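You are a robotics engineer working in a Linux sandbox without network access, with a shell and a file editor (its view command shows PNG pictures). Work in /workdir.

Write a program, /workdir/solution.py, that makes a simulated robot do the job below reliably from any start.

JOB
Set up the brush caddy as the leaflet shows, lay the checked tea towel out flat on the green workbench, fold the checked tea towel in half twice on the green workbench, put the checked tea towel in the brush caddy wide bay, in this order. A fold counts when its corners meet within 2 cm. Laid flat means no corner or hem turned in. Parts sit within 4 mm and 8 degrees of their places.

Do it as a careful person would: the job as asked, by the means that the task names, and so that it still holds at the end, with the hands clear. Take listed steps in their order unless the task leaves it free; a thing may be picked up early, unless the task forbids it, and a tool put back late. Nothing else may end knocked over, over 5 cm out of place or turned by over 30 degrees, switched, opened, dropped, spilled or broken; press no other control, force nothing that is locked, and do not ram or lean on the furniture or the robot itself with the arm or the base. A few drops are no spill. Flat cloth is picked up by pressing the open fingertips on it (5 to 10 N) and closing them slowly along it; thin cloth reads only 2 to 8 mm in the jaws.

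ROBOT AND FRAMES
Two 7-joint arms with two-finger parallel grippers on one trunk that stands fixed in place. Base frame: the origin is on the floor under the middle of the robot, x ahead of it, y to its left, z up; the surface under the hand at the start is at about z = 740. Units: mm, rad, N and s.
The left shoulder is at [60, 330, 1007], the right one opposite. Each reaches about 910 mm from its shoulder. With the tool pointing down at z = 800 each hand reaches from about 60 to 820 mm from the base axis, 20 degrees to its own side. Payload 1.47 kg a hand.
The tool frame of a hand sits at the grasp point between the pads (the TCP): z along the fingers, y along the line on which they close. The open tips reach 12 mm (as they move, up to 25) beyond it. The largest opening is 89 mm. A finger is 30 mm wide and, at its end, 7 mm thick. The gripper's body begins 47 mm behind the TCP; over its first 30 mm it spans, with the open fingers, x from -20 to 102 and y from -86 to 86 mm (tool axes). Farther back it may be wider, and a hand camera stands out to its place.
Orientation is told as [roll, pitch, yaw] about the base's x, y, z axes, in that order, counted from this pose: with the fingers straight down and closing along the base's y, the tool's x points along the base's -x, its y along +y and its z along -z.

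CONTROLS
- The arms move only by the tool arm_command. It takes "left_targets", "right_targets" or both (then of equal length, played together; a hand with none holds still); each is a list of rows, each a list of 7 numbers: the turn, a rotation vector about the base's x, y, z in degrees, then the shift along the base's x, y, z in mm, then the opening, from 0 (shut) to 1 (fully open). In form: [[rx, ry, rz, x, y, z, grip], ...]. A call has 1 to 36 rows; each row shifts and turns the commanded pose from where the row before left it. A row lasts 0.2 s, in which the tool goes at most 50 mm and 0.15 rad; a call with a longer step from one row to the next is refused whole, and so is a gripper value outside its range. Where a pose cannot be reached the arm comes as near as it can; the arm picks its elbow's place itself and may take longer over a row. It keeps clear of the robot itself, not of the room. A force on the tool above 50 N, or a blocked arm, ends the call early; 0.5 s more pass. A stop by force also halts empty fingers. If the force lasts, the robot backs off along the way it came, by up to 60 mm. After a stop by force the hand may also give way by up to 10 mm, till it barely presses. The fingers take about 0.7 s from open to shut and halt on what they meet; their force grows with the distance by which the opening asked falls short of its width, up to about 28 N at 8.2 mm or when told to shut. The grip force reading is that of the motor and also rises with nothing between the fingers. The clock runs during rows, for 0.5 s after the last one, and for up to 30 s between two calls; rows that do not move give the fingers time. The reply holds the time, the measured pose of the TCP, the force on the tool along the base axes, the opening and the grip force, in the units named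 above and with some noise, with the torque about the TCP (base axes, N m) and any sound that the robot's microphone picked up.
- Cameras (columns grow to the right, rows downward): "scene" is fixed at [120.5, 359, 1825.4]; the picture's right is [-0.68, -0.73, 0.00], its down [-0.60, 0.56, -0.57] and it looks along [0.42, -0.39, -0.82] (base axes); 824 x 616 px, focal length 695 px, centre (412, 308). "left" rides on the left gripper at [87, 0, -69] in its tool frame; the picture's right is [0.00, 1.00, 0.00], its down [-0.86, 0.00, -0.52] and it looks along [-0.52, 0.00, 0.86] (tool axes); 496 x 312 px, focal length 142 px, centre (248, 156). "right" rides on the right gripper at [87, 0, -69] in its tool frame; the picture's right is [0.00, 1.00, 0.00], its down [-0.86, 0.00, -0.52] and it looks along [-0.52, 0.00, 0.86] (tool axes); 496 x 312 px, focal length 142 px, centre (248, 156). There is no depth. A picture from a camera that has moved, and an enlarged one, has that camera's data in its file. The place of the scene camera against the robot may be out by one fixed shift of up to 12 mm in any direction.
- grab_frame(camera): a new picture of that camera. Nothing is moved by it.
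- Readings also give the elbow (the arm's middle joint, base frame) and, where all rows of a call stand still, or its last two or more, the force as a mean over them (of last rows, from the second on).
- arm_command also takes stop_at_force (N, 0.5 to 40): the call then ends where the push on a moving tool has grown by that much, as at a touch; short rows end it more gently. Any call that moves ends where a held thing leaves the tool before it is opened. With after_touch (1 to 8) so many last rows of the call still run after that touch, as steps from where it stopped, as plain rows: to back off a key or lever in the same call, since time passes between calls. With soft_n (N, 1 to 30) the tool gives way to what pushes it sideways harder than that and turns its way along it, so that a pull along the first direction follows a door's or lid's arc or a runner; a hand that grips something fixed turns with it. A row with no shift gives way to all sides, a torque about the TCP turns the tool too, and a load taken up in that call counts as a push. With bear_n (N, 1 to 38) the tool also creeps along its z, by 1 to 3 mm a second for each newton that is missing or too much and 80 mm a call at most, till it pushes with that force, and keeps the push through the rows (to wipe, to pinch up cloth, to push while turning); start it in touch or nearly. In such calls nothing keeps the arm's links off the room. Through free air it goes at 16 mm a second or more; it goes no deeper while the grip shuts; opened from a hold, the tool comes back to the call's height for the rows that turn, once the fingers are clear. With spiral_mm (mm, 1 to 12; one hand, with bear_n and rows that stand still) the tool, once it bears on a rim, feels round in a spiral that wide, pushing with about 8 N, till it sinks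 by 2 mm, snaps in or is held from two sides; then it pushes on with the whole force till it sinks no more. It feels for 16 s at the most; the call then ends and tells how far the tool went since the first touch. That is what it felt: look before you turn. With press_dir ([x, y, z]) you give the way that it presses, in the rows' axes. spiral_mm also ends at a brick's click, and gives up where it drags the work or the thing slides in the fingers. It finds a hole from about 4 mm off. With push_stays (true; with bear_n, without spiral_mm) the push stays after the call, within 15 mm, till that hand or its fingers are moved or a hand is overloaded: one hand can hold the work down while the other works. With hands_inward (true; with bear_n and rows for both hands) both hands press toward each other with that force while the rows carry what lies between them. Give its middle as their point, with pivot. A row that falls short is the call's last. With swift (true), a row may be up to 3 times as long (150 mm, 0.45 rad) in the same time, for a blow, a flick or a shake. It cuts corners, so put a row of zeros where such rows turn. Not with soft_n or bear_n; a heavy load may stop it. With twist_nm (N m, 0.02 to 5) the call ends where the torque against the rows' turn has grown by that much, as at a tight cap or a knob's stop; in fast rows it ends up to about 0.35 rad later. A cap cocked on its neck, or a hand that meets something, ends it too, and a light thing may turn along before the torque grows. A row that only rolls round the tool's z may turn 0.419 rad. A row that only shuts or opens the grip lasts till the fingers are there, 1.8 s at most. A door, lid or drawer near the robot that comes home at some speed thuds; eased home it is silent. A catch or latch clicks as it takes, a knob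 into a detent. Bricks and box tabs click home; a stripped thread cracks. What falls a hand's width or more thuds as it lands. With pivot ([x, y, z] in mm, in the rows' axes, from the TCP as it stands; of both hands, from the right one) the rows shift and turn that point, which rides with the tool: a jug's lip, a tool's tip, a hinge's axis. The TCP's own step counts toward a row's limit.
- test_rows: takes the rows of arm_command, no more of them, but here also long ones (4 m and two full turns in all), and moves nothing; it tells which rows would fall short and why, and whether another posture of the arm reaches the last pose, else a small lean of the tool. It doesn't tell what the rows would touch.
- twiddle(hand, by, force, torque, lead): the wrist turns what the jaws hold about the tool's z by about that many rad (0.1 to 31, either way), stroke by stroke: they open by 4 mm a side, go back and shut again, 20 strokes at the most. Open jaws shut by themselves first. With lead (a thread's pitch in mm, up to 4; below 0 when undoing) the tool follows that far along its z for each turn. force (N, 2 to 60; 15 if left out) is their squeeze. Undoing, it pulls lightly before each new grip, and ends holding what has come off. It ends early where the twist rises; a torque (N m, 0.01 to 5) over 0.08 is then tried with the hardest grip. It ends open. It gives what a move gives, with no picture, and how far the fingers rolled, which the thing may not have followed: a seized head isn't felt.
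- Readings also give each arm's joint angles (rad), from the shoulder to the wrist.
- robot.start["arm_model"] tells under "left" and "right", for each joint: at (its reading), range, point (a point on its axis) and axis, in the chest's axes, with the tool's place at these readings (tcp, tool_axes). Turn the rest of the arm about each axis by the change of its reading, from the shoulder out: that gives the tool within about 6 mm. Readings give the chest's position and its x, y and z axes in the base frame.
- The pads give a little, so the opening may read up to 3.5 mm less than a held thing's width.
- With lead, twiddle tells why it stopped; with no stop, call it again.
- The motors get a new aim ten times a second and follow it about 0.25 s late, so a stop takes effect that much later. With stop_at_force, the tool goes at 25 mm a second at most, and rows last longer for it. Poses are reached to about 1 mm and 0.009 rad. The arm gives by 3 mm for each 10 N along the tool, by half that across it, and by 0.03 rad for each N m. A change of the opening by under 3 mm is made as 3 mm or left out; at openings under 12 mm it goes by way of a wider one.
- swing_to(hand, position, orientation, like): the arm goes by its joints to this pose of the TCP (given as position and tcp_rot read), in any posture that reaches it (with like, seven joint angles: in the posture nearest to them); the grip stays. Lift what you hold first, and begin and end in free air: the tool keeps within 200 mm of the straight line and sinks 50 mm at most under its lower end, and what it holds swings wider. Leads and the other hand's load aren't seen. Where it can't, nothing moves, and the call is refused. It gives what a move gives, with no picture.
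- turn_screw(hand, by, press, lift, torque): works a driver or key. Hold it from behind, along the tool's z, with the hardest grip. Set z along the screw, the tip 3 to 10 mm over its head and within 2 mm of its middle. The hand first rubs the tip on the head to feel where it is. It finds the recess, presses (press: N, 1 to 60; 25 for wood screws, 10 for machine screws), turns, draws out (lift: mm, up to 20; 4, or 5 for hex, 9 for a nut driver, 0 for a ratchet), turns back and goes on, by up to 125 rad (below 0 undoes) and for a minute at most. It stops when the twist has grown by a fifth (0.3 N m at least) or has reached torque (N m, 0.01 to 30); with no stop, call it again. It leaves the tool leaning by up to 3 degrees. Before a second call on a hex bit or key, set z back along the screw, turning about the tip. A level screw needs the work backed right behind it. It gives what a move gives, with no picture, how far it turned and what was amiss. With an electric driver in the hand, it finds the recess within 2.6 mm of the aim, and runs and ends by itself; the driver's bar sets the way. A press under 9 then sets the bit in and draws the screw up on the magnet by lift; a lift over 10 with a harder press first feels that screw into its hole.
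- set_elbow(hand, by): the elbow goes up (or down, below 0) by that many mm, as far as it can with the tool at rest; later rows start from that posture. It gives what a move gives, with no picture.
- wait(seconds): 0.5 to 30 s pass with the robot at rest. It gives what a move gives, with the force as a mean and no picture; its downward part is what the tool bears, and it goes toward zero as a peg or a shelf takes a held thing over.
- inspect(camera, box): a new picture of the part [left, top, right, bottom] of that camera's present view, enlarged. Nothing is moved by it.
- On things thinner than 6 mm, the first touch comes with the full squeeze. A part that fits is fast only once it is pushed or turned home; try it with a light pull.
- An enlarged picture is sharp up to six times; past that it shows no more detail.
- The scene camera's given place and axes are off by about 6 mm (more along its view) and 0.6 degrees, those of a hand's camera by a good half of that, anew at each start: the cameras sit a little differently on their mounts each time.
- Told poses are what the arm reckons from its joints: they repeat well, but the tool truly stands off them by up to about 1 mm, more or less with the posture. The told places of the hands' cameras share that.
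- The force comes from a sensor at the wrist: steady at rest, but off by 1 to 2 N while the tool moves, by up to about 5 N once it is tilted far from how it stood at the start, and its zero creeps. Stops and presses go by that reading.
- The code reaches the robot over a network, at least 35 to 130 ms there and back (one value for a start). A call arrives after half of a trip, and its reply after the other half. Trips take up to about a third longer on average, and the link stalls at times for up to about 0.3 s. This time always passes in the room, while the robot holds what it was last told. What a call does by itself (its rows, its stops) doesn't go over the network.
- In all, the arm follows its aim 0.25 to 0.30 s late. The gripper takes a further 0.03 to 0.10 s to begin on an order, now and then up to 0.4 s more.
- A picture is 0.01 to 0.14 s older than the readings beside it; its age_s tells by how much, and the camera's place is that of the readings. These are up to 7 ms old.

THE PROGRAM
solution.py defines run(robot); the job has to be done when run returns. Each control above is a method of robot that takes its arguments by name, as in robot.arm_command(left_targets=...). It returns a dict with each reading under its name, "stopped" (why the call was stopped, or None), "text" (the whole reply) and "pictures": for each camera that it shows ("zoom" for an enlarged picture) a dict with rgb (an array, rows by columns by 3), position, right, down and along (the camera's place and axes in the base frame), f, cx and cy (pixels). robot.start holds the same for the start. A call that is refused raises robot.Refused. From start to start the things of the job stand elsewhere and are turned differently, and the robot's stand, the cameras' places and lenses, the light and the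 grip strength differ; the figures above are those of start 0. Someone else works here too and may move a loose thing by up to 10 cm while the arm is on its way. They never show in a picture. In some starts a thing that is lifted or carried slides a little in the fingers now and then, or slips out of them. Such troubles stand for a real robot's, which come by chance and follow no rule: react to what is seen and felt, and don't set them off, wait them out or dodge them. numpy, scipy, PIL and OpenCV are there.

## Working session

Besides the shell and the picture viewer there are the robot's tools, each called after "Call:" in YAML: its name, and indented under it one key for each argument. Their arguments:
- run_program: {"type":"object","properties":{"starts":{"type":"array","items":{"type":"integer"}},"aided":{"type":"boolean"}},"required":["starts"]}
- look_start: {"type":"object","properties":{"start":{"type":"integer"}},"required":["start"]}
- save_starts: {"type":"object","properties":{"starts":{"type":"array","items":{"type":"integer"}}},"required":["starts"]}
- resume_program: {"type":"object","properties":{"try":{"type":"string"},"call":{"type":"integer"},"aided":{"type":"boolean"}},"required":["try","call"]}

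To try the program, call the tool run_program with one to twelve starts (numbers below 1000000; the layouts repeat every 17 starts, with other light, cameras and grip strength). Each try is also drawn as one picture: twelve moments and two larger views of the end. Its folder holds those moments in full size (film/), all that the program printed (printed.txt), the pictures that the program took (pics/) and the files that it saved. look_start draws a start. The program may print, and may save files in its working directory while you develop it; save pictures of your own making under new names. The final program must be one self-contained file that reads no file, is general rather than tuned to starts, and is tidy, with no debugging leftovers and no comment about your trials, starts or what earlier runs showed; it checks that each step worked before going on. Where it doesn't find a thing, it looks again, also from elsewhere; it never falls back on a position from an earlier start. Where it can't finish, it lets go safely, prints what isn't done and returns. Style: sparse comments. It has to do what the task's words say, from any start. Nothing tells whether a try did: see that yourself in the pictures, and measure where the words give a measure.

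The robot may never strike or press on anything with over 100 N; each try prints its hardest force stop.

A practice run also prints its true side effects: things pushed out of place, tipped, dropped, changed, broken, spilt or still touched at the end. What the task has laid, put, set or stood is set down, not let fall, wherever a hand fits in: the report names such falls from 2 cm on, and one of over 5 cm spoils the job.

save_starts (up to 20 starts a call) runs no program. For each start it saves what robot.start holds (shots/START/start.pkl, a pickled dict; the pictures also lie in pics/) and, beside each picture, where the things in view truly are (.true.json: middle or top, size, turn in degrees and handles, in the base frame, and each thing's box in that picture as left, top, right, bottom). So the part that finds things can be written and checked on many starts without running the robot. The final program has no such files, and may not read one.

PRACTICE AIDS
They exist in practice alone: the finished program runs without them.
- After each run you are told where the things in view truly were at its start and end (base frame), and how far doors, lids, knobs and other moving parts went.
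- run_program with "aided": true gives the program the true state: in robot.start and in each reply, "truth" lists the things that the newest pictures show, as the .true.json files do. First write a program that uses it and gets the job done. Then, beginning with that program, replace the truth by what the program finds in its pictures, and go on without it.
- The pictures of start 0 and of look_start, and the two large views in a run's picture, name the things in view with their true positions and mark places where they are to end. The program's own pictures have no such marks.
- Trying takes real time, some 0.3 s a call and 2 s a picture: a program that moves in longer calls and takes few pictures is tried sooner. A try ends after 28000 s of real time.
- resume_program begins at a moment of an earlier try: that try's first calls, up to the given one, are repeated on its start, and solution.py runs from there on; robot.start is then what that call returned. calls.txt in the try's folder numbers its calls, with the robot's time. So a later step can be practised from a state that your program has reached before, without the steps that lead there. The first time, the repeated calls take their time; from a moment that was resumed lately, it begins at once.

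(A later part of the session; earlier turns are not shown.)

```bash
cd /workdir && cat src/00_head.py src/01_dev.py src/05_view.py src/20_motion.py
```

```text
"""Sets up the brush caddy, then spreads, folds and stows the tea towel. Units: mm, degrees, N."""
import copy

import cv2
import numpy as np
from scipy import ndimage
from scipy.optimize import least_squares
from scipy.spatial.transform import Rotation
from scipy.special import expit

UP = np.array([0.0, 0.0, 1.0])
TOOL_DOWN = np.diag([-1.0, 1.0, -1.0])
FULL_OPENING = 88.8
CAMERA = np.array([87.0, 0.0, -69.0])


class Failed(Exception):
    """A step that did not work."""


def norm(v):
    return float(np.linalg.norm(v))


def unit(v):
    v = np.asarray(v, float)
    return v / max(norm(v), 1e-9)


def at(xy, z):
    return np.array([xy[0], xy[1], z], float)


def heading(v):
    return float(np.degrees(np.arctan2(v[1], v[0])))


def direction(angle):
    return np.array([np.cos(np.radians(angle)), np.sin(np.radians(angle))])


def perp(v):
    return np.array([-v[1], v[0]])


def wrap(angle, period=360.0):
    return (angle + period / 2) % period - period / 2


def turn(axis, angle):
    return cv2.Rodrigues(unit(axis) * np.radians(angle))[0]


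def rotvec(R):
    return Rotation.from_matrix(R).as_rotvec()


def tool(yaw, pitch=0.0, roll=0.0):
    """Fingers down, the camera behind them as seen along yaw; pitch swings the tips forward, roll to the left."""
    return turn(UP, yaw) @ turn([0, 1, 0], -pitch) @ turn([1, 0, 0], roll) @ TOOL_DOWN


def split_pose(R):
    """An orientation as a lean of the fingers from the vertical (rotation vector) and a yaw."""
    axis = np.cross(-UP, R[:, 2])
    lean = unit(axis) * np.arctan2(norm(axis), -R[2, 2])
    return lean, heading(-(cv2.Rodrigues(-lean)[0] @ R)[:, 0])


def join_pose(lean, yaw):
    return cv2.Rodrigues(np.asarray(lean, float))[0] @ tool(yaw)


import time, pickle, json  # DEV
T0 = time.time()  # DEV
LOG = open("log.txt", "a")  # DEV
TRUTH = {}  # DEV
COUNT = [0]  # DEV
def log(*a):  # DEV
    print(*[np.round(x, 1).tolist() if isinstance(x, np.ndarray) else (round(float(x), 2) if isinstance(x, (float, np.floating)) else x) for x in a], file=LOG, flush=True)  # DEV
def log_reply(r, rows, options):  # DEV
    extra = [l for l in r["text"].split("\n") if not l.startswith(("left_", "right_", "chest", "clock", "head")) and "joints allow" not in l]  # DEV
    for h in rows:  # DEV
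        s = h.side  # DEV
        log("   .", r["clock"], "rt%d" % (time.time() - T0), s[0], len(rows[h]), r[s + "_position"], "y%.0f l%.0f j3 %.1f" % (split_pose(h.R)[1], np.degrees(norm(split_pose(h.R)[0])), h.q[2]), "F", r[s + "_wrist_force"], "g", r[s + "_opening"], r[s + "_grip_force"], options or "", " | ".join(extra)[:300])  # DEV
def note_truth(reply, data, camera, rig):  # DEV
    COUNT[0] += 1  # DEV
    if "truth" in reply:  # DEV
        TRUTH["all"] = reply["truth"]  # DEV
        for t in reply["truth"]: TRUTH[t["name"]] = t  # DEV
    with open("views.pkl", "ab") as f:  # DEV
        pickle.dump(dict(n=COUNT[0], camera=camera, data={k: v for k, v in data.items() if k != "rgb"}, truth=reply.get("truth"), clock=rig.reply["clock"], tag=TRUTH.get("tag"), mount=rig.hands[camera].lens.error.copy() if camera in rig.hands else None, state={k: v for k, v in rig.reply.items() if k.startswith(("left_", "right_"))}), f)  # DEV
def true_towel():  # DEV
    t = TRUTH.get("checked tea towel")  # DEV
    if t is None: return None, 0  # DEV
    C = np.array(t["own_corners"])  # DEV
    log("TOWEL", C.astype(int).tolist(), t["lies_open"], t["top_z"], np.linalg.norm(C - np.roll(C, -1, 0), axis=1).round())  # DEV
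    return C, t["lies_open"]  # DEV
def draw_cloth(cl, C=None, label="", marks=()):  # DEV
    im = np.uint8(cl.plan.rgb[..., ::-1]).copy(); px = lambda xy: tuple(int(round(a)) for a in (cl.plan.origin - xy[:2])[::-1])  # DEV
    if cl.found:  # DEV
        for p in cl.outline[::4]: cv2.circle(im, px(p), 0, (0, 0, 0), 1)  # DEV
        for c in cl.corners:  # DEV
            for h in c.hems: cv2.line(im, px(c.tip), px(c.tip + h * 28), (0, 255, 0) if c.score > -0.3 else (0, 128, 255), 1)  # DEV
            cv2.putText(im, "%.1f" % c.score, px(c.tip - c.inward * 22 + [-5, 15]), 0, 0.6, (0, 255, 255), 2)  # DEV
    if C is not None:  # DEV
        for k, c in enumerate(C): cv2.circle(im, px(c), 4, (0, 0, 255), 1); cv2.putText(im, str(k), px(c + [0, -5, 0]), 0, 0.6, (0, 0, 255), 2)  # DEV
    for m in marks: cv2.drawMarker(im, px(m), (255, 0, 255), 0, 14, 2)  # DEV
    cv2.putText(im, label, (5, im.shape[0] - 8), 0, 0.7, (0, 255, 255), 2)  # DEV
    return im  # DEV
SHOTS = [0]  # DEV
def note_cloth(cl, label=""):  # DEV
    C, o = true_towel(); SHOTS[0] += 1  # DEV
    cv2.imwrite("plan%02d.png" % SHOTS[0], np.uint8(cl.plan.rgb[..., ::-1])); json.dump(dict(origin=cl.plan.origin.tolist(), truth=TRUTH.get("checked tea towel"), label=TRUTH.get("label", "")), open("plan%02d.json" % SHOTS[0], "w"))  # DEV
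    cv2.imwrite("top%02d.png" % SHOTS[0], draw_cloth(cl, C, "%s %.2f %s" % (TRUTH.get("label", ""), o, label + (" a%.2f" % (cl.area / 87500) if cl.found else ""))))  # DEV
def true_miss(thing):  # DEV
    same = [t for t in TRUTH.get("all") or [] if t["name"].replace(" stencil", "").replace("caddy handle", "handle") == thing.name]  # DEV
    c = thing.centre + (45 * UP if thing.name == "handle" else 0)  # DEV
    if not same: return "?"  # DEV
    t = min(same, key=lambda t: norm(c - t["centre"]))  # DEV
    return "miss %s tilt %s yaw %s" % (np.round(c - t["centre"], 1).tolist(), t.get("tilt"), t.get("yaw"))  # DEV
def note(**k):  # DEV
    with open("notes.pkl", "ab") as f: pickle.dump(dict(n=COUNT[0], **{a: (b.__dict__ if hasattr(b, "__dict__") else b) for a, b in k.items()}), f)  # DEV
def which():  # DEV
    import os  # DEV
    return int(os.getcwd().split("start")[-1])  # DEV
def save_state(scene, room):  # DEV
    d = dict(lens={s: h.lens.__dict__ for s, h in scene.rig.hands.items()}, front=scene.front, left_edge=scene.left_edge, moved=room.moved, things={n: getattr(scene, n) and getattr(scene, n).__dict__ for n in ("caddy", "board", "leaflet")}, calls=None)  # DEV
    pickle.dump(d, open("/workdir/tmp/state_%d.pkl" % which(), "wb")); log("SAVED at clock", scene.rig.reply["clock"])  # DEV
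def load_state(robot):  # DEV
    d = pickle.load(open("/workdir/tmp/state_%d.pkl" % which(), "rb")); rig = Rig(robot); scene = Scene(rig); room = Room(scene)  # DEV
    for s, h in rig.hands.items(): h.lens.__dict__.update(d["lens"][s])  # DEV
    scene.front, scene.left_edge, room.moved, scene.calibrated, scene.surveys = d["front"], d["left_edge"], d["moved"], set(rig.hands.values()), 1  # DEV
    for n, kind in (("caddy", Caddy), ("board", Board), ("leaflet", Leaflet)):  # DEV
        t = d["things"][n]; setattr(scene, n, t and kind(*t["xy"], t["yaw"], t["rise"]))  # DEV
    return rig, scene, room  # DEV
def mark(name):  # DEV
    log("MARK", name); TRUTH["label"] = name  # DEV
def spy(T, label, p=None, half=150):  # DEV
    if "scene" not in TRUTH: TRUTH["scene"] = T.rig.picture("scene")  # DEV
    u = np.clip(TRUTH["scene"].project(np.array(T.right.p + [0, 60, -100] if p is None else p, float)), [half, half * .75], [824 - half, 616 - half * .75]); T.rig.picture("scene", [u[0] - half, u[1] - half * .75, u[0] + half, u[1] + half * .75])  # DEV
    t = TRUTH.get("checked tea towel")  # DEV
    if t is None: return  # DEV
    C = np.array(t["own_corners"]); log("SPY", label, COUNT[0], C.astype(int).tolist(), t["lies_open"], np.linalg.norm(C[:, None] - C, axis=-1)[np.triu_indices(4, 1)].round().astype(int).tolist(), T.left.opening, T.right.opening)  # DEV
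# ---------------------------------------------------------------- pictures

class Lens:
    """What is learnt about a hand camera: how it truly sits (a turn and a shift in its own axes) and its colour cast."""

    def __init__(self):
        self.error = np.zeros(6)
        self.cast = np.zeros(2)


def lookup(image, pixels):
    flat = np.float32(pixels).reshape(-1, 2)
    padded = np.vstack([flat, np.zeros((512 - len(flat) % 512, 2), np.float32)]).reshape(-1, 512, 2)
    values = cv2.remap(image, padded, None, cv2.INTER_LINEAR, borderMode=cv2.BORDER_REPLICATE)
    return values.reshape(-1, *image.shape[2:])[:len(flat)].reshape(pixels.shape[:-1] + image.shape[2:])


class View:
    """A picture with the geometry of its camera."""

    def __init__(self, data, lens=None):
        self.rgb = np.ascontiguousarray(data["rgb"])
        self.smooth = cv2.GaussianBlur(np.float32(self.rgb), (0, 0), 0.8)
        self.level = cv2.blur(self.smooth, (9, 9)) + 8
        self.height, self.width = self.rgb.shape[:2]
        self.f, self.centre = float(data["f"]), np.array([data["cx"], data["cy"]], float) - 0.5
        u, _, vt = np.linalg.svd(np.array([data["right"], data["down"], data["along"]], float).T)
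        self.told = np.array(data["position"], float), u @ vt
        self.lens = lens or Lens()
        self.maps, self.hidden = {}, None

    @property
    def eye(self):
        return self.told[0] + self.told[1] @ self.lens.error[3:]

    @property
    def axes(self):
        return self.told[1] @ cv2.Rodrigues(self.lens.error[:3])[0]

    def project(self, points):
        local = (np.asarray(points, float) - self.eye) @ self.axes
        return self.centre + self.f * local[..., :2] / np.maximum(local[..., 2:], 1.0)

    def inside(self, pixels, margin=0.0):
        u, v = pixels[..., 0], pixels[..., 1]
        framed = (u >= margin) & (v >= margin) & (u <= self.width - 1 - margin) & (v <= self.height - 1 - margin)
        return framed if self.hidden is None else framed & (lookup(self.hidden, pixels) == 0)

    def without(self, bodies):
        """The view less what is behind the bodies, each a convex set of points."""
        view = copy.copy(self)
        view.hidden = np.zeros((self.height, self.width), np.uint8) if self.hidden is None else self.hidden.copy()
        for points in bodies:
            ahead = points[(points - self.eye) @ self.axes[:, 2] > 15]
            if len(ahead) > 2:
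                cv2.fillConvexPoly(view.hidden, cv2.convexHull(np.int32(self.project(ahead))), 1)
        return view

    def across(self, points, tangents):
        """Where contour points appear, and a step of one millimetre across the contour, to its left."""
        pixels = self.project(points)
        along = self.project(points + tangents) - pixels
        scale = self.f / np.maximum((points - self.eye) @ self.axes[:, 2], 1.0)
        return pixels, along[:, ::-1] * [1, -1] * (scale / (np.linalg.norm(along, axis=1) + 1e-9))[:, None]

    def contrast(self, pixels, steps, signs, level):
        """The step in colour over each point; with a sign, only a step to brighter or darker on the left counts."""
        steps = steps * (np.maximum(0.5 * np.linalg.norm(steps, axis=-1), 1.3) / np.linalg.norm(steps, axis=-1))[..., None]
        change = (lookup(self.smooth, pixels + steps) - lookup(self.smooth, pixels - steps)) / level
        grey = change.mean(-1)
        plain = np.sqrt(grey ** 2 + 4 * ((change - grey[..., None]) ** 2).mean(-1))
        return np.where(signs == 0, plain, signs * grey) * self.inside(pixels, 3)

    def edges(self, points, tangents, signs, reach):
        """The strongest edge within reach of each contour point: its pixel, the step across it and a weight."""
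        pixels, steps = self.across(points, tangents)
        offsets = np.linspace(-reach, reach, 25)
        strength = self.contrast(pixels[:, None] + offsets[:, None] * steps[:, None], steps[:, None], signs[:, None],
                                 lookup(self.level, pixels)[:, None])
        inner = strength[:, 1:-1]
        peaks = np.where((inner >= strength[:, :-2]) & (inner >= strength[:, 2:]), np.maximum(inner, 0), 0)
        k = 1 + np.argmax(np.sqrt(peaks) * (1 - 0.5 * (offsets[1:-1] / reach) ** 2), axis=1)
        a, b, c = (strength[np.arange(len(k)), k + i] for i in (-1, 0, 1))
        shift = offsets[k] + np.clip((a - c) / np.minimum(a - 2 * b + c, -1e-6) / 2, -0.5, 0.5) * reach / 12
        weights = np.clip((peaks[np.arange(len(k)), k - 1] - 0.05) / 0.12, 0, 1)
        return pixels + shift[:, None] * steps, steps / (steps ** 2).sum(1, keepdims=True), weights


def arc(centre, u, v, radius, start, end, n, sign=0):
    """A contour round centre from u toward v, as points, tangents and the sign of its contrast."""
    angles = np.radians(start + (end - start) * (np.arange(n) + 0.5) / n)[:, None]
    return (centre + radius * (np.cos(angles) * u + np.sin(angles) * v),
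            np.cos(angles) * v - np.sin(angles) * u, np.full(n, sign))


def ring(centre, radius, n=24, sign=0):
    return arc(centre, *np.eye(3)[:2], radius, 0, 360, n, sign)


def line(a, b, n, sign=0):
    return a + np.outer((np.arange(n) + 0.5) / n, b - a), np.tile(unit(b - a), (n, 1)), np.full(n, sign)


def joined(*contours):
    return tuple(np.concatenate(parts) for parts in zip(*contours))


def slide(views, contours, guess, reach):
    """The guess shifted in its first two values to where its contours meet the most edge."""
    shifts = np.stack(np.meshgrid(*[np.arange(-reach, reach + 0.1, 1.0)] * 2), -1).reshape(-1, 2)
    score = np.zeros(len(shifts))
    for view in views:
        points, tangents, signs = contours(guess, view)
        pixels = view.project(points + np.c_[shifts, np.zeros(len(shifts))][:, None])
        strength = view.contrast(pixels, view.across(points, tangents)[1], signs, lookup(view.level, pixels))
        score += np.clip(strength, -0.2, 0.35).sum(1)
    return np.r_[guess[:2] + shifts[score.argmax()], guess[2:]]


def refine(views, contours, guess, spread, reaches=(3.0, 1.8, 1.2)):
    """Fits the values behind contours(values, view) to the edges; returns them and the share of points that agree."""
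    values = guess = np.array(guess, float)
    spread = np.array(spread, float)

    def misses(x):
        shapes = [contours(x, view)[0] for view in views]
        return np.concatenate([((view.project(points) - pixels) * steps).sum(1)
                               for view, points, (pixels, steps, _) in zip(views, shapes, found)])

    for reach in reaches:
        found = [view.edges(*contours(values, view), reach) for view in views]
        weights = np.concatenate([w for *_, w in found])
        for _ in range(4):
            miss = misses(values)
            J = np.stack([(misses(values + step) - miss) / 0.01 for step in np.diag(spread) * 0.01], 1)
            w = weights / (1 + (miss / (reach / 3)) ** 2) / 0.5
            values = values - spread * np.linalg.solve(J.T @ (J * w[:, None]) + np.eye(len(values)),
                                                       J.T @ (w * miss) + (values - guess) / spread)
    agree = (weights * (np.abs(misses(values)) < 0.7)).sum()
    seen = sum(view.inside(view.project(contours(values, view)[0]), 3).sum() for view in views)
    return values, agree / max(seen, len(weights) / 3)


# ---------------------------------------------------------------- motion

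class Hand:
    """One arm with its gripper and camera."""

    def __init__(self, rig, side):
        self.rig, self.side = rig, side
        self.chain = Chain(rig.reply, side)
        self.grip = FULL_OPENING if self.opening > 85 else self.opening
        self.grip = 0.0 if self.read("grip_force") > 15 else self.grip  # DEV
        self.lens = Lens()

    def read(self, name):
        return self.rig.reply[f"{self.side}_{name}"]

    @property
    def p(self):
        return np.array(self.read("position"), float)

    @property
    def R(self):
        return Rotation.from_euler("xyz", self.read("tcp_rot")).as_matrix() @ TOOL_DOWN

    @property
    def tip(self):
        return self.p + TIP * self.R[:, 2]

    @property
    def yaw(self):
        return split_pose(self.R)[1]

    @property
    def q(self):
        return np.array(self.read("joint angles"), float)

    @property
    def opening(self):
        return float(self.read("opening"))

    @property
    def force(self):
        return np.array(self.rig.reply.get(f"{self.side}_mean force", self.read("wrist_force")), float)

    @property
    def moment(self):
        return np.array(self.read("moment"), float)

    def bearing(self, p):
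        return heading(np.asarray(p)[:2] - self.chain.shoulder[:2])

    def reaches(self, p, R):
        return self.chain.solve(np.asarray(p, float), R) is not None

    def leaning(self, p, R, pivot, rise=0.0):
        """The pose leant about a pivot just enough to reach it, and that much higher; unchanged if no lean helps."""
        axis = at(-perp(direction(self.bearing(pivot))), 0)
        far = norm(pivot[:2] - self.chain.shoulder[:2]) > 450
        for angle in range(0, 67, 3) if far else range(0, -43, -3):
            lean = turn(axis, angle)
            pose = pivot + lean @ (p - pivot), lean @ R
            if self.reaches(*pose) and (not rise or self.reaches(pose[0] + rise * UP, pose[1])):
                return pose
        return p, R

    def pose(self, p, yaw, rise=0.0):
        """A pose at p with the fingers down, as nearly as the arm's reach allows."""
        p = np.asarray(p, float)
        return self.leaning(p, tool(yaw), p, rise)

    def tip_pose(self, tip, R, rise=0.0):
        """The pose that has the fingertips at a place, leant as far as the arm's reach needs."""
        return self.leaning(tip - TIP * R[:, 2], R, tip, rise)

    def allows(self, p, yaw):
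        """The yaw nearest to the one given that the wrist can take at p."""
        off = wrap(yaw - self.bearing(p))
        return yaw - off + np.copysign(max(abs(off), 24), off)

    def leg(self, start, end, q, speed, spin):
        """Poses along a straight line, turning the way round that the wrist allows."""
        (p0, R0), (p1, R1) = start, end
        (lean0, yaw0), (lean1, yaw1) = split_pose(R0), split_pose(R1)
        short = wrap(yaw1 - yaw0)
        best = None
        for swing in (short, short - np.copysign(360, short)):
            angle = abs(swing) + np.degrees(norm(lean1 - lean0))
            n = max(1, int(np.ceil(max(norm(p1 - p0) / speed, angle / spin) - 1e-6)))
            poses = [(p0 + (p1 - p0) * s, join_pose(lean0 + (lean1 - lean0) * s, yaw0 + swing * s))
                     for s in np.arange(1, n + 1) / n]
            now, slack = q, 1.0
            for pose in poses:
                after = self.chain.track(now, *pose)
                now = now if after is None else after
                slack = min(slack, np.pi - 0.09 - np.abs(now[[4, 6]]).max())
            if best is None or slack > max(best[0] + 0.05, -0.02):
                best = slack, poses, now
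            if slack > -0.02:
                break
        return best[1], best[2]

    def path(self, *stops, speed=45.0, spin=8.0):
        """The poses, row by row, through the stops: points, or (point, orientation) pairs."""
        poses, q = [(self.p, self.R)], self.chain.posture(self.p, self.R)
        if q is None:
            q = self.q
        q[6] = self.q[6] + wrap(q[6] - self.q[6], 2 * np.pi)
        for stop in stops:
            p, R = stop if isinstance(stop, tuple) else (stop, poses[-1][1])
            more, q = self.leg(poses[-1], (np.asarray(p, float), R), q, speed, spin)
            poses += more
        return poses

    def rows(self, *stops, speed=45.0, spin=8.0, grip=None):
        if grip is not None:
            self.grip = grip
        poses = self.path(*stops, speed=speed, spin=spin)
        return [self.row(b[0] - a[0], np.degrees(rotvec(b[1] @ a[1].T))) for a, b in zip(poses, poses[1:])]

    def row(self, shift=(0, 0, 0), spin=(0, 0, 0)):
        return [*map(float, spin), *map(float, shift), float(np.clip(self.grip / FULL_OPENING, 0, 1))]

    def play(self, rows, **options):
        return self.rig.play({self: rows}, **options)

    def move(self, *stops, speed=45.0, spin=8.0, grip=None, **options):
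        return self.play(self.rows(*stops, speed=speed, spin=spin, grip=grip), **options)

    def travel(self, p, R):
        """Goes to a pose in free air, by a swing of the whole arm where straight rows will not do."""
        self.move((p, R))
        if abs(self.q[2]) > 0.6:
            self.raise_elbow()
        if not self.is_at(p, R):
            self.move((p, R))
        if not self.is_at(p, R):
            self.move(self.leaning(at(self.p, max(self.p[2], BENCH + 280)), self.R, self.p))
            self.swing(*self.leaning(at(p, max(p[2], BENCH + 280)), R, p))
            self.move((p, R))
        if not self.is_at(p, R):
            raise Failed(f"the {self.side} hand did not get to its place")

    def raise_elbow(self):
        try:
            self.rig.reply = self.rig.robot.set_elbow(hand=self.side, by=200)
        except self.rig.robot.Refused as e:
            log("elbow refused", e)  # DEV
            return
        log_reply(self.rig.reply, {self: []}, {"elbow": self.q.tolist()})  # DEV

    def is_at(self, p, R):
        return norm(self.p - p) < 5 and norm(rotvec(R @ self.R.T)) < 0.06

    def swing(self, p, R, swivel=0.0):
        """Goes through free air into the elbow-up posture for a pose."""
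        like = self.chain.solve(p, R, swivel)
        like = self.chain.solve(p, R) if like is None else like
        if like is None:
            return False
        try:
            self.rig.reply = self.rig.robot.swing_to(
                hand=self.side, position=[float(x) for x in p], like=[float(x) for x in like],
                orientation=[float(x) for x in Rotation.from_matrix(R @ TOOL_DOWN).as_euler("xyz")])
        except self.rig.robot.Refused as e:
            log("swing refused", e)  # DEV
            return False
        log_reply(self.rig.reply, {self: []}, {"swing": self.q.tolist()})  # DEV
        return True

    def shift(self, by, speed=45.0, **options):
        n = max(1, int(np.ceil(norm(by) / speed)))
        return self.play([self.row(np.asarray(by, float) / n)] * n, **options)

    def grip_rows(self, opening, steps=1):
        rows = []
        for self.grip in np.linspace(min(self.grip, self.opening) if opening < self.grip else self.opening,
                                     opening, steps + 1)[1:]:
            rows.append(self.row())
        return rows

    def set_grip(self, opening, steps=1):
        return self.play(self.grip_rows(opening, steps) + [self.row()])

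    def picture(self, box=None):
        return self.rig.picture(self.side, box)


class Rig:
    """The robot with its latest readings."""

    def __init__(self, robot):
        self.robot, self.reply = robot, robot.start
        self.left, self.right = Hand(self, "left"), Hand(self, "right")
        self.hands = {"left": self.left, "right": self.right}

    def play(self, rows, **options):
        """Plays the rows of one or both hands; returns why they were cut short, if they were."""
        n = max(len(r) for r in rows.values())
        rows = {hand: r + [hand.row()] * (n - len(r)) for hand, r in rows.items()}
        for i in range(0, n, 36):
            self.reply = self.robot.arm_command(**{f"{h.side}_targets": r[i:i + 36] for h, r in rows.items()}, **options)
            log_reply(self.reply, rows, options)  # DEV
            if self.reply["stopped"]:
                return self.reply["stopped"]
        return None

    def together(self, *stops, speed=40.0):
        """Takes both hands through stops, each a pair (left, right) of (fingertip place, orientation)."""
        hands = self.left, self.right
        rows, poses, now = {h: [] for h in hands}, [(h.p, h.R) for h in hands], [(h.tip, h.R) for h in hands]
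        for stop in stops:
            pieces = int(np.ceil(max(norm(b[0] - a[0]) for a, b in zip(now, stop)) / (3 * speed) + 1e-6))
            for s in np.arange(1, pieces + 1) / pieces:
                goals = [h.tip_pose(a[0] + s * (b[0] - a[0]), cv2.Rodrigues(s * rotvec(b[1] @ a[1].T))[0] @ a[1])
                         for h, a, b in zip(hands, now, stop)]
                log("DUET", [(h.reaches(*g), int(np.degrees(norm(split_pose(g[1])[0])))) for h, g in zip(hands, goals)], (lambda a, b: np.linalg.norm(a[:, None] - b, axis=-1).min())(*[p + gripper(0) @ R.T for p, R in goals]))  # DEV
                steps = [(b[0] - a[0], np.degrees(rotvec(b[1] @ a[1].T))) for a, b in zip(poses, goals)]
                n = int(np.ceil(max(max(norm(shift) / speed, norm(spin) / 7.5, 0.5) for shift, spin in steps)))
                for hand, (shift, spin) in zip(hands, steps):
                    rows[hand] += [hand.row(shift / n, spin / n)] * n
                poses = goals
            now = stop
        if self.play(rows) or any(norm(h.p - pose[0]) > 15 for h, pose in zip(hands, poses)):
            raise Failed("the hands did not get to their places")

    def wait(self, seconds=0.5):
        self.reply = self.robot.wait(seconds=seconds)

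    def picture(self, camera, box=None):
        if box is None:
            reply = self.robot.grab_frame(camera=camera)
        else:
            reply = self.robot.inspect(camera=camera, box=[int(b) for b in box])
        data = reply["pictures"][camera if box is None else "zoom"]
        note_truth(reply, data, camera, self)  # DEV
        return View(data, self.hands[camera].lens if camera in self.hands else None)
```

```bash
cd /workdir && cat src/60_towel_seen.py src/70_towel.py
```

```text
# ---------------------------------------------------------------- seeing the towel

class Plan:
    """Pictures laid out on a level plane at 1 mm a pixel; rows run along -x and columns along -y."""

    def __init__(self, views, low, high, z):
        self.origin = np.array(high, float)
        rows, cols = np.ceil(self.origin - low).astype(int)
        self.xy = self.origin - np.stack(np.mgrid[:rows, :cols], -1)
        points = np.concatenate([self.xy, np.full((rows, cols, 1), z)], -1)
        total, weight = np.zeros((rows, cols, 3), np.float32), np.zeros((rows, cols), np.float32)
        for view in views:
            uv = view.project(points).astype(np.float32)
            border = np.minimum(uv, np.float32([view.width - 1, view.height - 1]) - uv).min(-1)
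            w = np.clip(border / 10, 0, 1)
            total += w[..., None] * cv2.remap(view.rgb, uv[..., 0], uv[..., 1], cv2.INTER_LINEAR)
            weight += w
        self.seen = weight > 0.05
        self.rgb = total / np.maximum(weight, 1e-3)[..., None]

    def sample(self, image, xy):
        index = self.origin - np.asarray(xy, float)
        return ndimage.map_coordinates(image, [index[..., 0], index[..., 1]], order=1, mode="nearest")


def disc(radius):
    return cv2.getStructuringElement(cv2.MORPH_ELLIPSE, (2 * radius + 1,) * 2)


def fit_line(points):
    centre = points.mean(0)
    _, s, vt = np.linalg.svd(points - centre, full_matrices=False)
    along = vt[0] * np.sign(vt[0] @ (points[-1] - points[0]))
    return centre, along, s[1] / np.sqrt(len(points))


def crossing(p, u, q, v):
    return p + u * np.linalg.solve(np.array([u, -v]).T, q - p)[0]


class Corner:
    def __init__(self, tip, hems, score):
        self.tip, self.hems, self.score = tip, hems, score
        self.inward = unit(hems[0] + hems[1])


class Cloth:
    """The towel as seen from above: its outline and the corners that lie free."""

    def __init__(self, plan, allowed):
        self.plan = plan
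        green, self.blue = chroma(cv2.GaussianBlur(plan.rgb, (0, 0), 0.8))
        allowed = allowed & plan.seen
        bench = allowed & (green > 0.6 * np.percentile(green[allowed], 70))
        level, cast = np.median(green[bench]), np.median(self.blue[bench])
        self.grey = np.log(cv2.GaussianBlur(plan.rgb[..., 0], (0, 0), 0.8) + 6)
        checks = self.blue - ndimage.median_filter(self.blue[::4, ::4], 9).repeat(4, 0).repeat(4, 1)[
            :green.shape[0], :green.shape[1]] > 0.22
        mask = allowed & (green < 0.42 * level) & (self.blue > cast - 0.75)
        mask = cv2.morphologyEx(np.uint8(mask), cv2.MORPH_OPEN, disc(2))
        labels, n = ndimage.label(cv2.morphologyEx(mask, cv2.MORPH_CLOSE, disc(2)))
        votes = np.bincount(labels[checks & (ndimage.binary_erosion(mask, iterations=3))], minlength=n + 1)
        votes[0] = 0
        self.found = votes.max() > 150
        if not self.found:
            return
        self.mask = ndimage.binary_fill_holes(labels == votes.argmax())
        self.area = float(self.mask.sum())
        self.centre = plan.xy[self.mask].mean(0)
        self.outline = self.trace()
        self.corners = self.find_corners()

    def trace(self):
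        """The outline, anticlockwise, a point each millimetre."""
        contour = max(cv2.findContours(np.uint8(self.mask), cv2.RETR_EXTERNAL, cv2.CHAIN_APPROX_NONE)[0], key=len)
        points = ndimage.gaussian_filter1d(self.plan.origin - contour[:, 0, ::-1], 1.5, axis=0, mode="wrap")
        if cv2.contourArea(np.float32(points), True) < 0:
            points = points[::-1]
        points = np.vstack([points, points[:1]])
        run = np.r_[0, np.cumsum(np.linalg.norm(np.diff(points, axis=0), axis=1))]
        steps = np.arange(0, run[-1], 1.0)
        return np.stack([np.interp(steps, run, points[:, 0]), np.interp(steps, run, points[:, 1])], 1)

    def weave(self, tip, hems, size=30):
        """How well the checks near a corner run along its two hems, from -1 to 1."""
        a, b = np.mgrid[3:size + 3, 3:size + 3]
        patch = self.plan.sample(self.grey, tip + a[..., None] * hems[0] + b[..., None] * hems[1])
        slope = np.gradient(patch, axis=0) + 1j * np.gradient(patch, axis=1)
        return float(np.real(slope ** 4 / (np.abs(slope) ** 2 + 1e-9)).sum() / (np.abs(slope) ** 2).sum())

    def find_corners(self):
        line, n = self.outline, len(self.outline)
        before, after = line - np.roll(line, 12, 0), np.roll(line, -12, 0) - line
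        bend = np.degrees(np.arctan2(before[:, 0] * after[:, 1] - before[:, 1] * after[:, 0], (before * after).sum(1)))
        corners = []
        for i in np.flatnonzero((bend > 50) & (bend == ndimage.maximum_filter1d(bend, 25, mode="wrap"))):
            (p, u, e0), (q, v, e1) = (fit_line(line[(i + s * np.arange(4, 30)) % n]) for s in (1, -1))
            angle = np.degrees(np.arccos(u @ v))
            if not 45 < angle < 130:
                continue
            tip = crossing(p, u, q, v)
            score = self.weave(tip, (u, v)) - abs(angle - 90) / 70 - 0.2 * (e0 + e1) - max(0, norm(tip - line[i]) - 3) / 12
            corners.append(Corner(tip if norm(tip - line[i]) < 6 else line[i], (u, v), score))
        return sorted(corners, key=lambda c: -c.score)

    def corner_near(self, xy, within):
        near = [c for c in self.corners if norm(c.tip - xy) < within]
        return max(near, key=lambda c: c.score - norm(c.tip - xy) / (2 * within)) if near else None

    def point(self, way):
        """The tip that lies farthest that way, and the direction from it into the cloth."""
        tip = self.outline[np.argmax(self.outline @ way)]
        corner = self.corner_near(tip, 12)
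        if corner and corner.score > -0.4:
            return corner.tip, corner.inward
        return tip, unit(self.plan.xy[self.mask & (np.linalg.norm(self.plan.xy - tip, axis=-1) < 45)].mean(0) - tip)

    def box(self):
        """The middle, the long direction (to the left), the length and the width of the rectangle round it."""
        centre, size, angle = cv2.minAreaRect(np.float32(self.outline))
        along = direction(angle + 90 * (size[1] > size[0]))
        return np.array(centre), along * np.sign(along[1]), max(size), min(size)

    def quad(self):
        """The four lines that fit the outline, as their crossings: far left, near left, near right, far right."""
        n = len(self.outline)
        ends = [np.argmax(self.outline @ direction(heading(self.box()[1]) % 90 // 45 * -90 + heading(self.box()[1]) % 90 + a))
                for a in (45, 135, 225, 315)]
        sides = []
        for a, b in zip(ends, np.roll(ends, -1)):
            length = max((b - a) % n, 10)
            sides.append(fit_line(self.outline[(a + np.arange(length // 10, length - length // 10)) % n])[:2])
        return np.array([crossing(*sides[k - 1], *sides[k]) if abs(sides[k - 1][1] @ sides[k][1]) < 0.9 else self.outline[ends[k]]
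                         for k in range(4)])

    @property
    def axes(self):
        """The directions of the weave: the one that is nearest to ahead, and the one to its left."""
        slope = (np.gradient(self.grey, axis=0) + 1j * np.gradient(self.grey, axis=1))[ndimage.binary_erosion(self.mask, iterations=4)]
        ahead = direction(np.degrees(np.angle((slope ** 4 / (np.abs(slope) ** 2 + 1e-9)).sum())) / 4)
        return ahead, perp(ahead)

    def four(self):
        """The likeliest corners of a towel that lies open: far left, near left, near right, far right."""
        corners = []
        for angle in heading(self.axes[0]) + np.array([45, 135, 225, 315]):
            way = direction(angle)
            tip, inward = self.point(way)
            near = [c for c in self.corners if c.score > -0.5 and (tip - c.tip) @ way < 35 and c.inward @ way < -0.5
                    and unit(c.tip - self.centre) @ way > 0.9]
            corners.append(near[0] if near else Corner(tip, [inward] * 2, -1.0))
        return corners

    def gap(self, xy):
        return float(np.linalg.norm(self.outline - xy, axis=1).min())

    def farthest_from(self, xy):
        return self.outline[np.argmax(np.linalg.norm(self.outline - xy, axis=1))]



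# ---------------------------------------------------------------- handling cloth

LOW = BENCH + 26
DOWN = [0, 0, -1]


def standing(hand, xy, R):
    """The pose, leant as far as the reach needs, in which the lowest edge of the shut fingertips is on the bench at xy."""
    pose = None, R
    for _ in range(3):
        edge = sum(half * axis * np.clip(-8 * axis[2], -1, 1) for half, axis in ((15, pose[1][:, 0]), (7, pose[1][:, 1])))
        pose = hand.tip_pose(at(xy, BENCH - 3) - edge, R, 50)
    if not hand.reaches(*pose):
        raise Failed("the towel is out of reach")
    return pose


class Handling:
    """Moves for cloth in the free part of the bench, between the caddy and the right wall."""

    def __init__(self, scene):
        self.scene, self.rig, self.left, self.right = scene, scene.rig, scene.rig.left, scene.rig.right
        self.wall, self.back = scene.left_edge - 1190, scene.front + 400
        if scene.leaflet:
            edge = scene.leaflet.point(grid(0, np.linspace(-210, 210, 22), 0))
            self.back = np.min(edge[(edge[:, 1] < Room.SIDE) & (edge[:, 1] > -620), 0], initial=scene.front + 600)
        # Where the near left corner of the open towel belongs.
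        self.home = np.array([max(scene.front + 25, np.clip(self.back - 360, 262, 285)), Room.SIDE - 55])
        log("SITE", self.home, self.back)  # DEV

    def view(self, xy, height, side):
        hand, scene = self.right, self.scene
        self.rise(hand, 150)
        hand.grip = FULL_OPENING
        eye = at(xy, BENCH + height)
        hand.travel(*hand.leaning(*eye_at(eye, tool(180, -13)), eye))
        plan = Plan(panorama(hand), (scene.front - 10, self.wall + 15), (self.home[0] + 440, side), BENCH + 2)
        cloth = Cloth(plan, (plan.xy[..., 0] > scene.front + 2) & ~np.any([t.covers(plan.xy, 3) for t in scene.furniture()], 0))
        note_cloth(cloth)  # DEV
        return cloth

    def look(self, offset=(150, -200), height=450):
        """The towel from above; where it does not show, from other places."""
        for shift, side in (((0, 0), 10), ((90, -120), 10), ((60, 130), 260)):
            cloth = self.view(self.home + offset + shift, height, Room.SIDE + side)
            if cloth.found:
                return cloth
            self.let_go()
            height = 450
        raise Failed("the towel is not to be seen")

    def rise(self, hand, height):
        if hand.p[2] < BENCH + height - 5:
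            hand.move(hand.leaning(at(hand.p, BENCH + height), hand.R, hand.p))

    def stance(self, hand, places, yaws, opening):
        """An orientation with the fingertips level with each other, in which the hand can work at the places."""
        blocks, points = self.scene.obstacles(), gripper(opening)
        for pitch in sorted(range(-45, 46, 3), key=abs):
            for yaw in yaws:
                R = tool(hand.allows(places[0], yaw), pitch)
                if all(clearance(at(xy, LOW) + points @ R.T, blocks) > 5 and hand.reaches(at(xy, LOW - 8), R)
                       and hand.reaches(at(xy, LOW + 40), R) for xy in places):
                    return R
        raise Failed("the towel is out of reach")

    def hover(self, hand, xy, R, opening):
        self.rise(hand, 125)
        hand.grip = opening
        above = hand.leaning(at(xy, LOW + 100), R, at(xy, LOW + 100))
        carry(hand, above, self.scene.obstacles())
        if hand is self.right and not -0.1 < hand.q[2] < 0.8:
            hand.swing(*above, 0.4)

    def touch(self, hand, xy, R, height=12):
        if hand.move((at(xy, LOW + height), R)) or norm(hand.p[:2] - xy) > 8:
            raise Failed("the hand did not get to the towel")
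        hand.shift([0, 0, -height - 22], stop_at_force=2.5)

    def gather(self, hand, force):
        hand.play([hand.row()] * 2 + hand.grip_rows(0, int(hand.grip / 7.2)) + [hand.row()], bear_n=force, press_dir=DOWN)
        log("PINCH", hand.side, hand.tip, hand.yaw, np.degrees(norm(split_pose(hand.R)[0])), hand.opening, hand.read("grip_force"))  # DEV
        hand.shift(10 * UP)

    def pinch(self, hand, xy, yaw, inward, opening=36, force=5, height=12):
        """Gathers a ridge between the fingertips; a narrow, light pinch takes the top layer alone."""
        R = self.stance(hand, [xy, xy + 15 * inward], [yaw], opening)
        self.hover(hand, xy, R, opening)
        xy = xy + inward * min(np.degrees(norm(split_pose(R)[0])), 7)
        for n in range(3):
            self.touch(hand, xy + 4 * n * inward, R, height)
            self.gather(hand, force + 1.5 * n)
            if hand.opening > 1.4:
                return
            hand.set_grip(opening + 10 * n + 10)
        raise Failed("the fingers missed the towel")

    def pinch_corner(self, hand, tip, inward, height=12):
        """Pinches along the diagonal; the right hand faces the other way where the corner points ahead."""
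        flip = hand is self.right and abs(wrap(heading(-inward) - hand.bearing(tip) - 10)) < 60
        self.pinch(hand, tip + 24 * inward, heading(-inward) + 180 * flip, inward, height=height)

    def pinch_layers(self, hand, xy, R, least, most):
        """Pinches again and again until the jaws read what two layers do."""
        p, R = standing(hand, xy, R)
        self.hover(hand, p[:2], R, 50)
        for opening, force in ((50, 9), (50, 9), (56, 11), (50, 9), (62, 11)):
            hand.grip = opening
            self.touch(hand, p[:2], R, 20)
            self.gather(hand, force)
            if least < hand.opening < most:
                return
            hand.shift(-10 * UP)
            hand.play([hand.row()] + hand.grip_rows(opening, opening // 9) + [hand.row()], bear_n=force, press_dir=DOWN)
            hand.shift(30 * UP)
        raise Failed("the fingers do not get both layers")

    def release(self, *hands, smooth=False):
        """Sets the pinches down; the opening fingers may smooth them out."""
        for hand in hands if smooth else ():
            hand.shift([0, 0, LOW - 8 - hand.p[2]], speed=20, stop_at_force=2.5)
            hand.play([hand.row()] + hand.grip_rows(36, 4) + [hand.row()], bear_n=3, press_dir=DOWN)
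        self.rig.play({h: h.grip_rows(36, 1 if smooth else 3) + self.withdrawal(h) for h in hands})

    def withdrawal(self, hand):
        top = hand.p + 50 * (UP - hand.R[:, 2])
        return hand.rows(hand.p + 10 * (UP - hand.R[:, 2]), hand.leaning(top, hand.R, top))

    def park_left(self):
        hand = self.left
        if hand.p[1] < 0:
            hand.move(hand.leaning(at(hand.p, max(hand.p[2], BENCH + 250)), hand.R, hand.p))
            hand.travel(*hand.pose([400, 40, BENCH + 320], 110))

    def shake(self, *hands):
        self.rig.play({h: [h.row([0, 0, 110]), h.row([0, 0, -110])] * 3 + [h.row()] * 3 for h in hands}, swift=True)
        self.check_hold(*hands)

    def check_hold(self, *hands):
        if any(hand.opening < 0.5 for hand in hands):
            raise Failed("the towel slipped out")

    def pair(self, grips, span, ahead, height, back=0.0, aside=-18):
        """Places for the fingertips of both hands, counted from home; back swings the fingers toward the robot."""
        x, y = self.home + [ahead, aside]
        return [(np.array([x, y - offset, BENCH + height]), turn([0, 1, 0], back) @ R) for offset, R in zip((0, span), grips)]

    def lift(self, stop, height=110):
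        left, right = self.left, self.right
        apart = unit(at(right.p - left.p, 0))
        self.rig.together([(h.tip + height * UP + s * 0.07 * height * apart, h.R) for h, s in ((left, 1), (right, -1))], stop)
        self.check_hold(left, right)

    def stretch(self, grips):
        """Draws what both hands hold taut along y, with room to shake it; returns the span."""
        left, right = self.left, self.right
        self.rig.play({left: left.rows(left.tip_pose(left.tip, grips[0], 125)),
                       right: right.rows((right.p, right.tip_pose(right.tip - [0, 70, 0], grips[1], 125)[1]))})
        if not right.shift([0, -100, 0], speed=20, stop_at_force=3):
            raise Failed("the towel slipped out")
        right.shift([0, 8, 0])
        log("SPAN", norm(left.tip - right.tip))  # DEV
        return norm(left.tip - right.tip)

    def draw_on(self, grips, span, height, ahead, aside=-18):
        """Lets the hanging cloth down before the bench and draws it on over the edge, which combs it out."""
        edge = self.scene.front - 25 - self.home[0]
        for stops, speed in ((((edge + 60, height, 20), (edge, height, 25), (edge, 60, 25)), 30),
                             (((edge + 70, 34, 15), (ahead - 12, 18, 5), (ahead, 9, 5)), 25)):
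            self.rig.together(*[self.pair(grips, span, *stop, aside) for stop in stops], speed=speed)
            spy(self, "drawn")  # DEV
            self.check_hold(self.left, self.right)

    def rub(self, tracks):
        """Presses shut fingertips on the cloth and takes it along tracks, each a list of (place, yaw)."""
        rows = {}
        for hand, track in tracks.items():
            poses = [standing(hand, xy, tool(yaw)) for xy, yaw in track]
            self.hover(hand, poses[0][0][:2], poses[0][1], 0)
            self.touch(hand, poses[0][0][:2], poses[0][1], 25)
            log("RUB", hand.side, [int(np.degrees(norm(split_pose(R)[0]))) for _, R in poses])  # DEV
            steps = [(b[0] - a[0], np.degrees(rotvec(b[1] @ a[1].T))) for a, b in zip(poses, poses[1:])]
            rows[hand] = [hand.row()] + [hand.row(shift, spin * min(1, 8 / (norm(spin) + 1e-9))) for shift, spin in steps] + [hand.row()]
        self.rig.play(rows, bear_n=4, press_dir=DOWN)
        self.rig.play({hand: self.withdrawal(hand) for hand in tracks})
        self.park_left()

    def turn_round(self, centre, angle):
        """Turns the cloth by about a quarter, with two fingertips, and brings its middle to the middle of the site."""
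        goal, tracks = self.home + [155, -155], {}
        for hand, side, yaw in ((self.left, 1, 135), (self.right, -1, 225)):
            tracks[hand] = [(centre + s * (goal - centre) + side * 110 * direction(107 + angle * (s - 0.5)), yaw + angle * (s - 0.5))
                            for s in np.linspace(0, 1, 23)]
        self.rub(tracks)

    def let_go(self):
        """Sets down whatever is held, on the bench."""
        holding = [hand for hand in (self.left, self.right) if hand.grip == 0 and hand.opening > 0.5]
        for hand in (self.left, self.right):
            if hand not in holding:
                hand.set_grip(36)
                self.rise(hand, 150)
        if self.left not in holding:
            self.park_left()
        elif self.right not in holding:
            self.right.travel(*self.right.pose(at(self.home + [100, -400], BENCH + 300), 225))
        if holding:
            middle = np.mean([hand.tip for hand in holding], 0)
            place = self.home + [170, -150 if self.right in holding else -40]
            for shift in (at(place, middle[2]) - middle, (BENCH + 25 - middle[2]) * UP):
                self.rig.play({hand: hand.rows(hand.tip_pose(hand.tip + shift, hand.R), speed=30) for hand in holding})
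            self.release(*holding)
        self.park_left()
```

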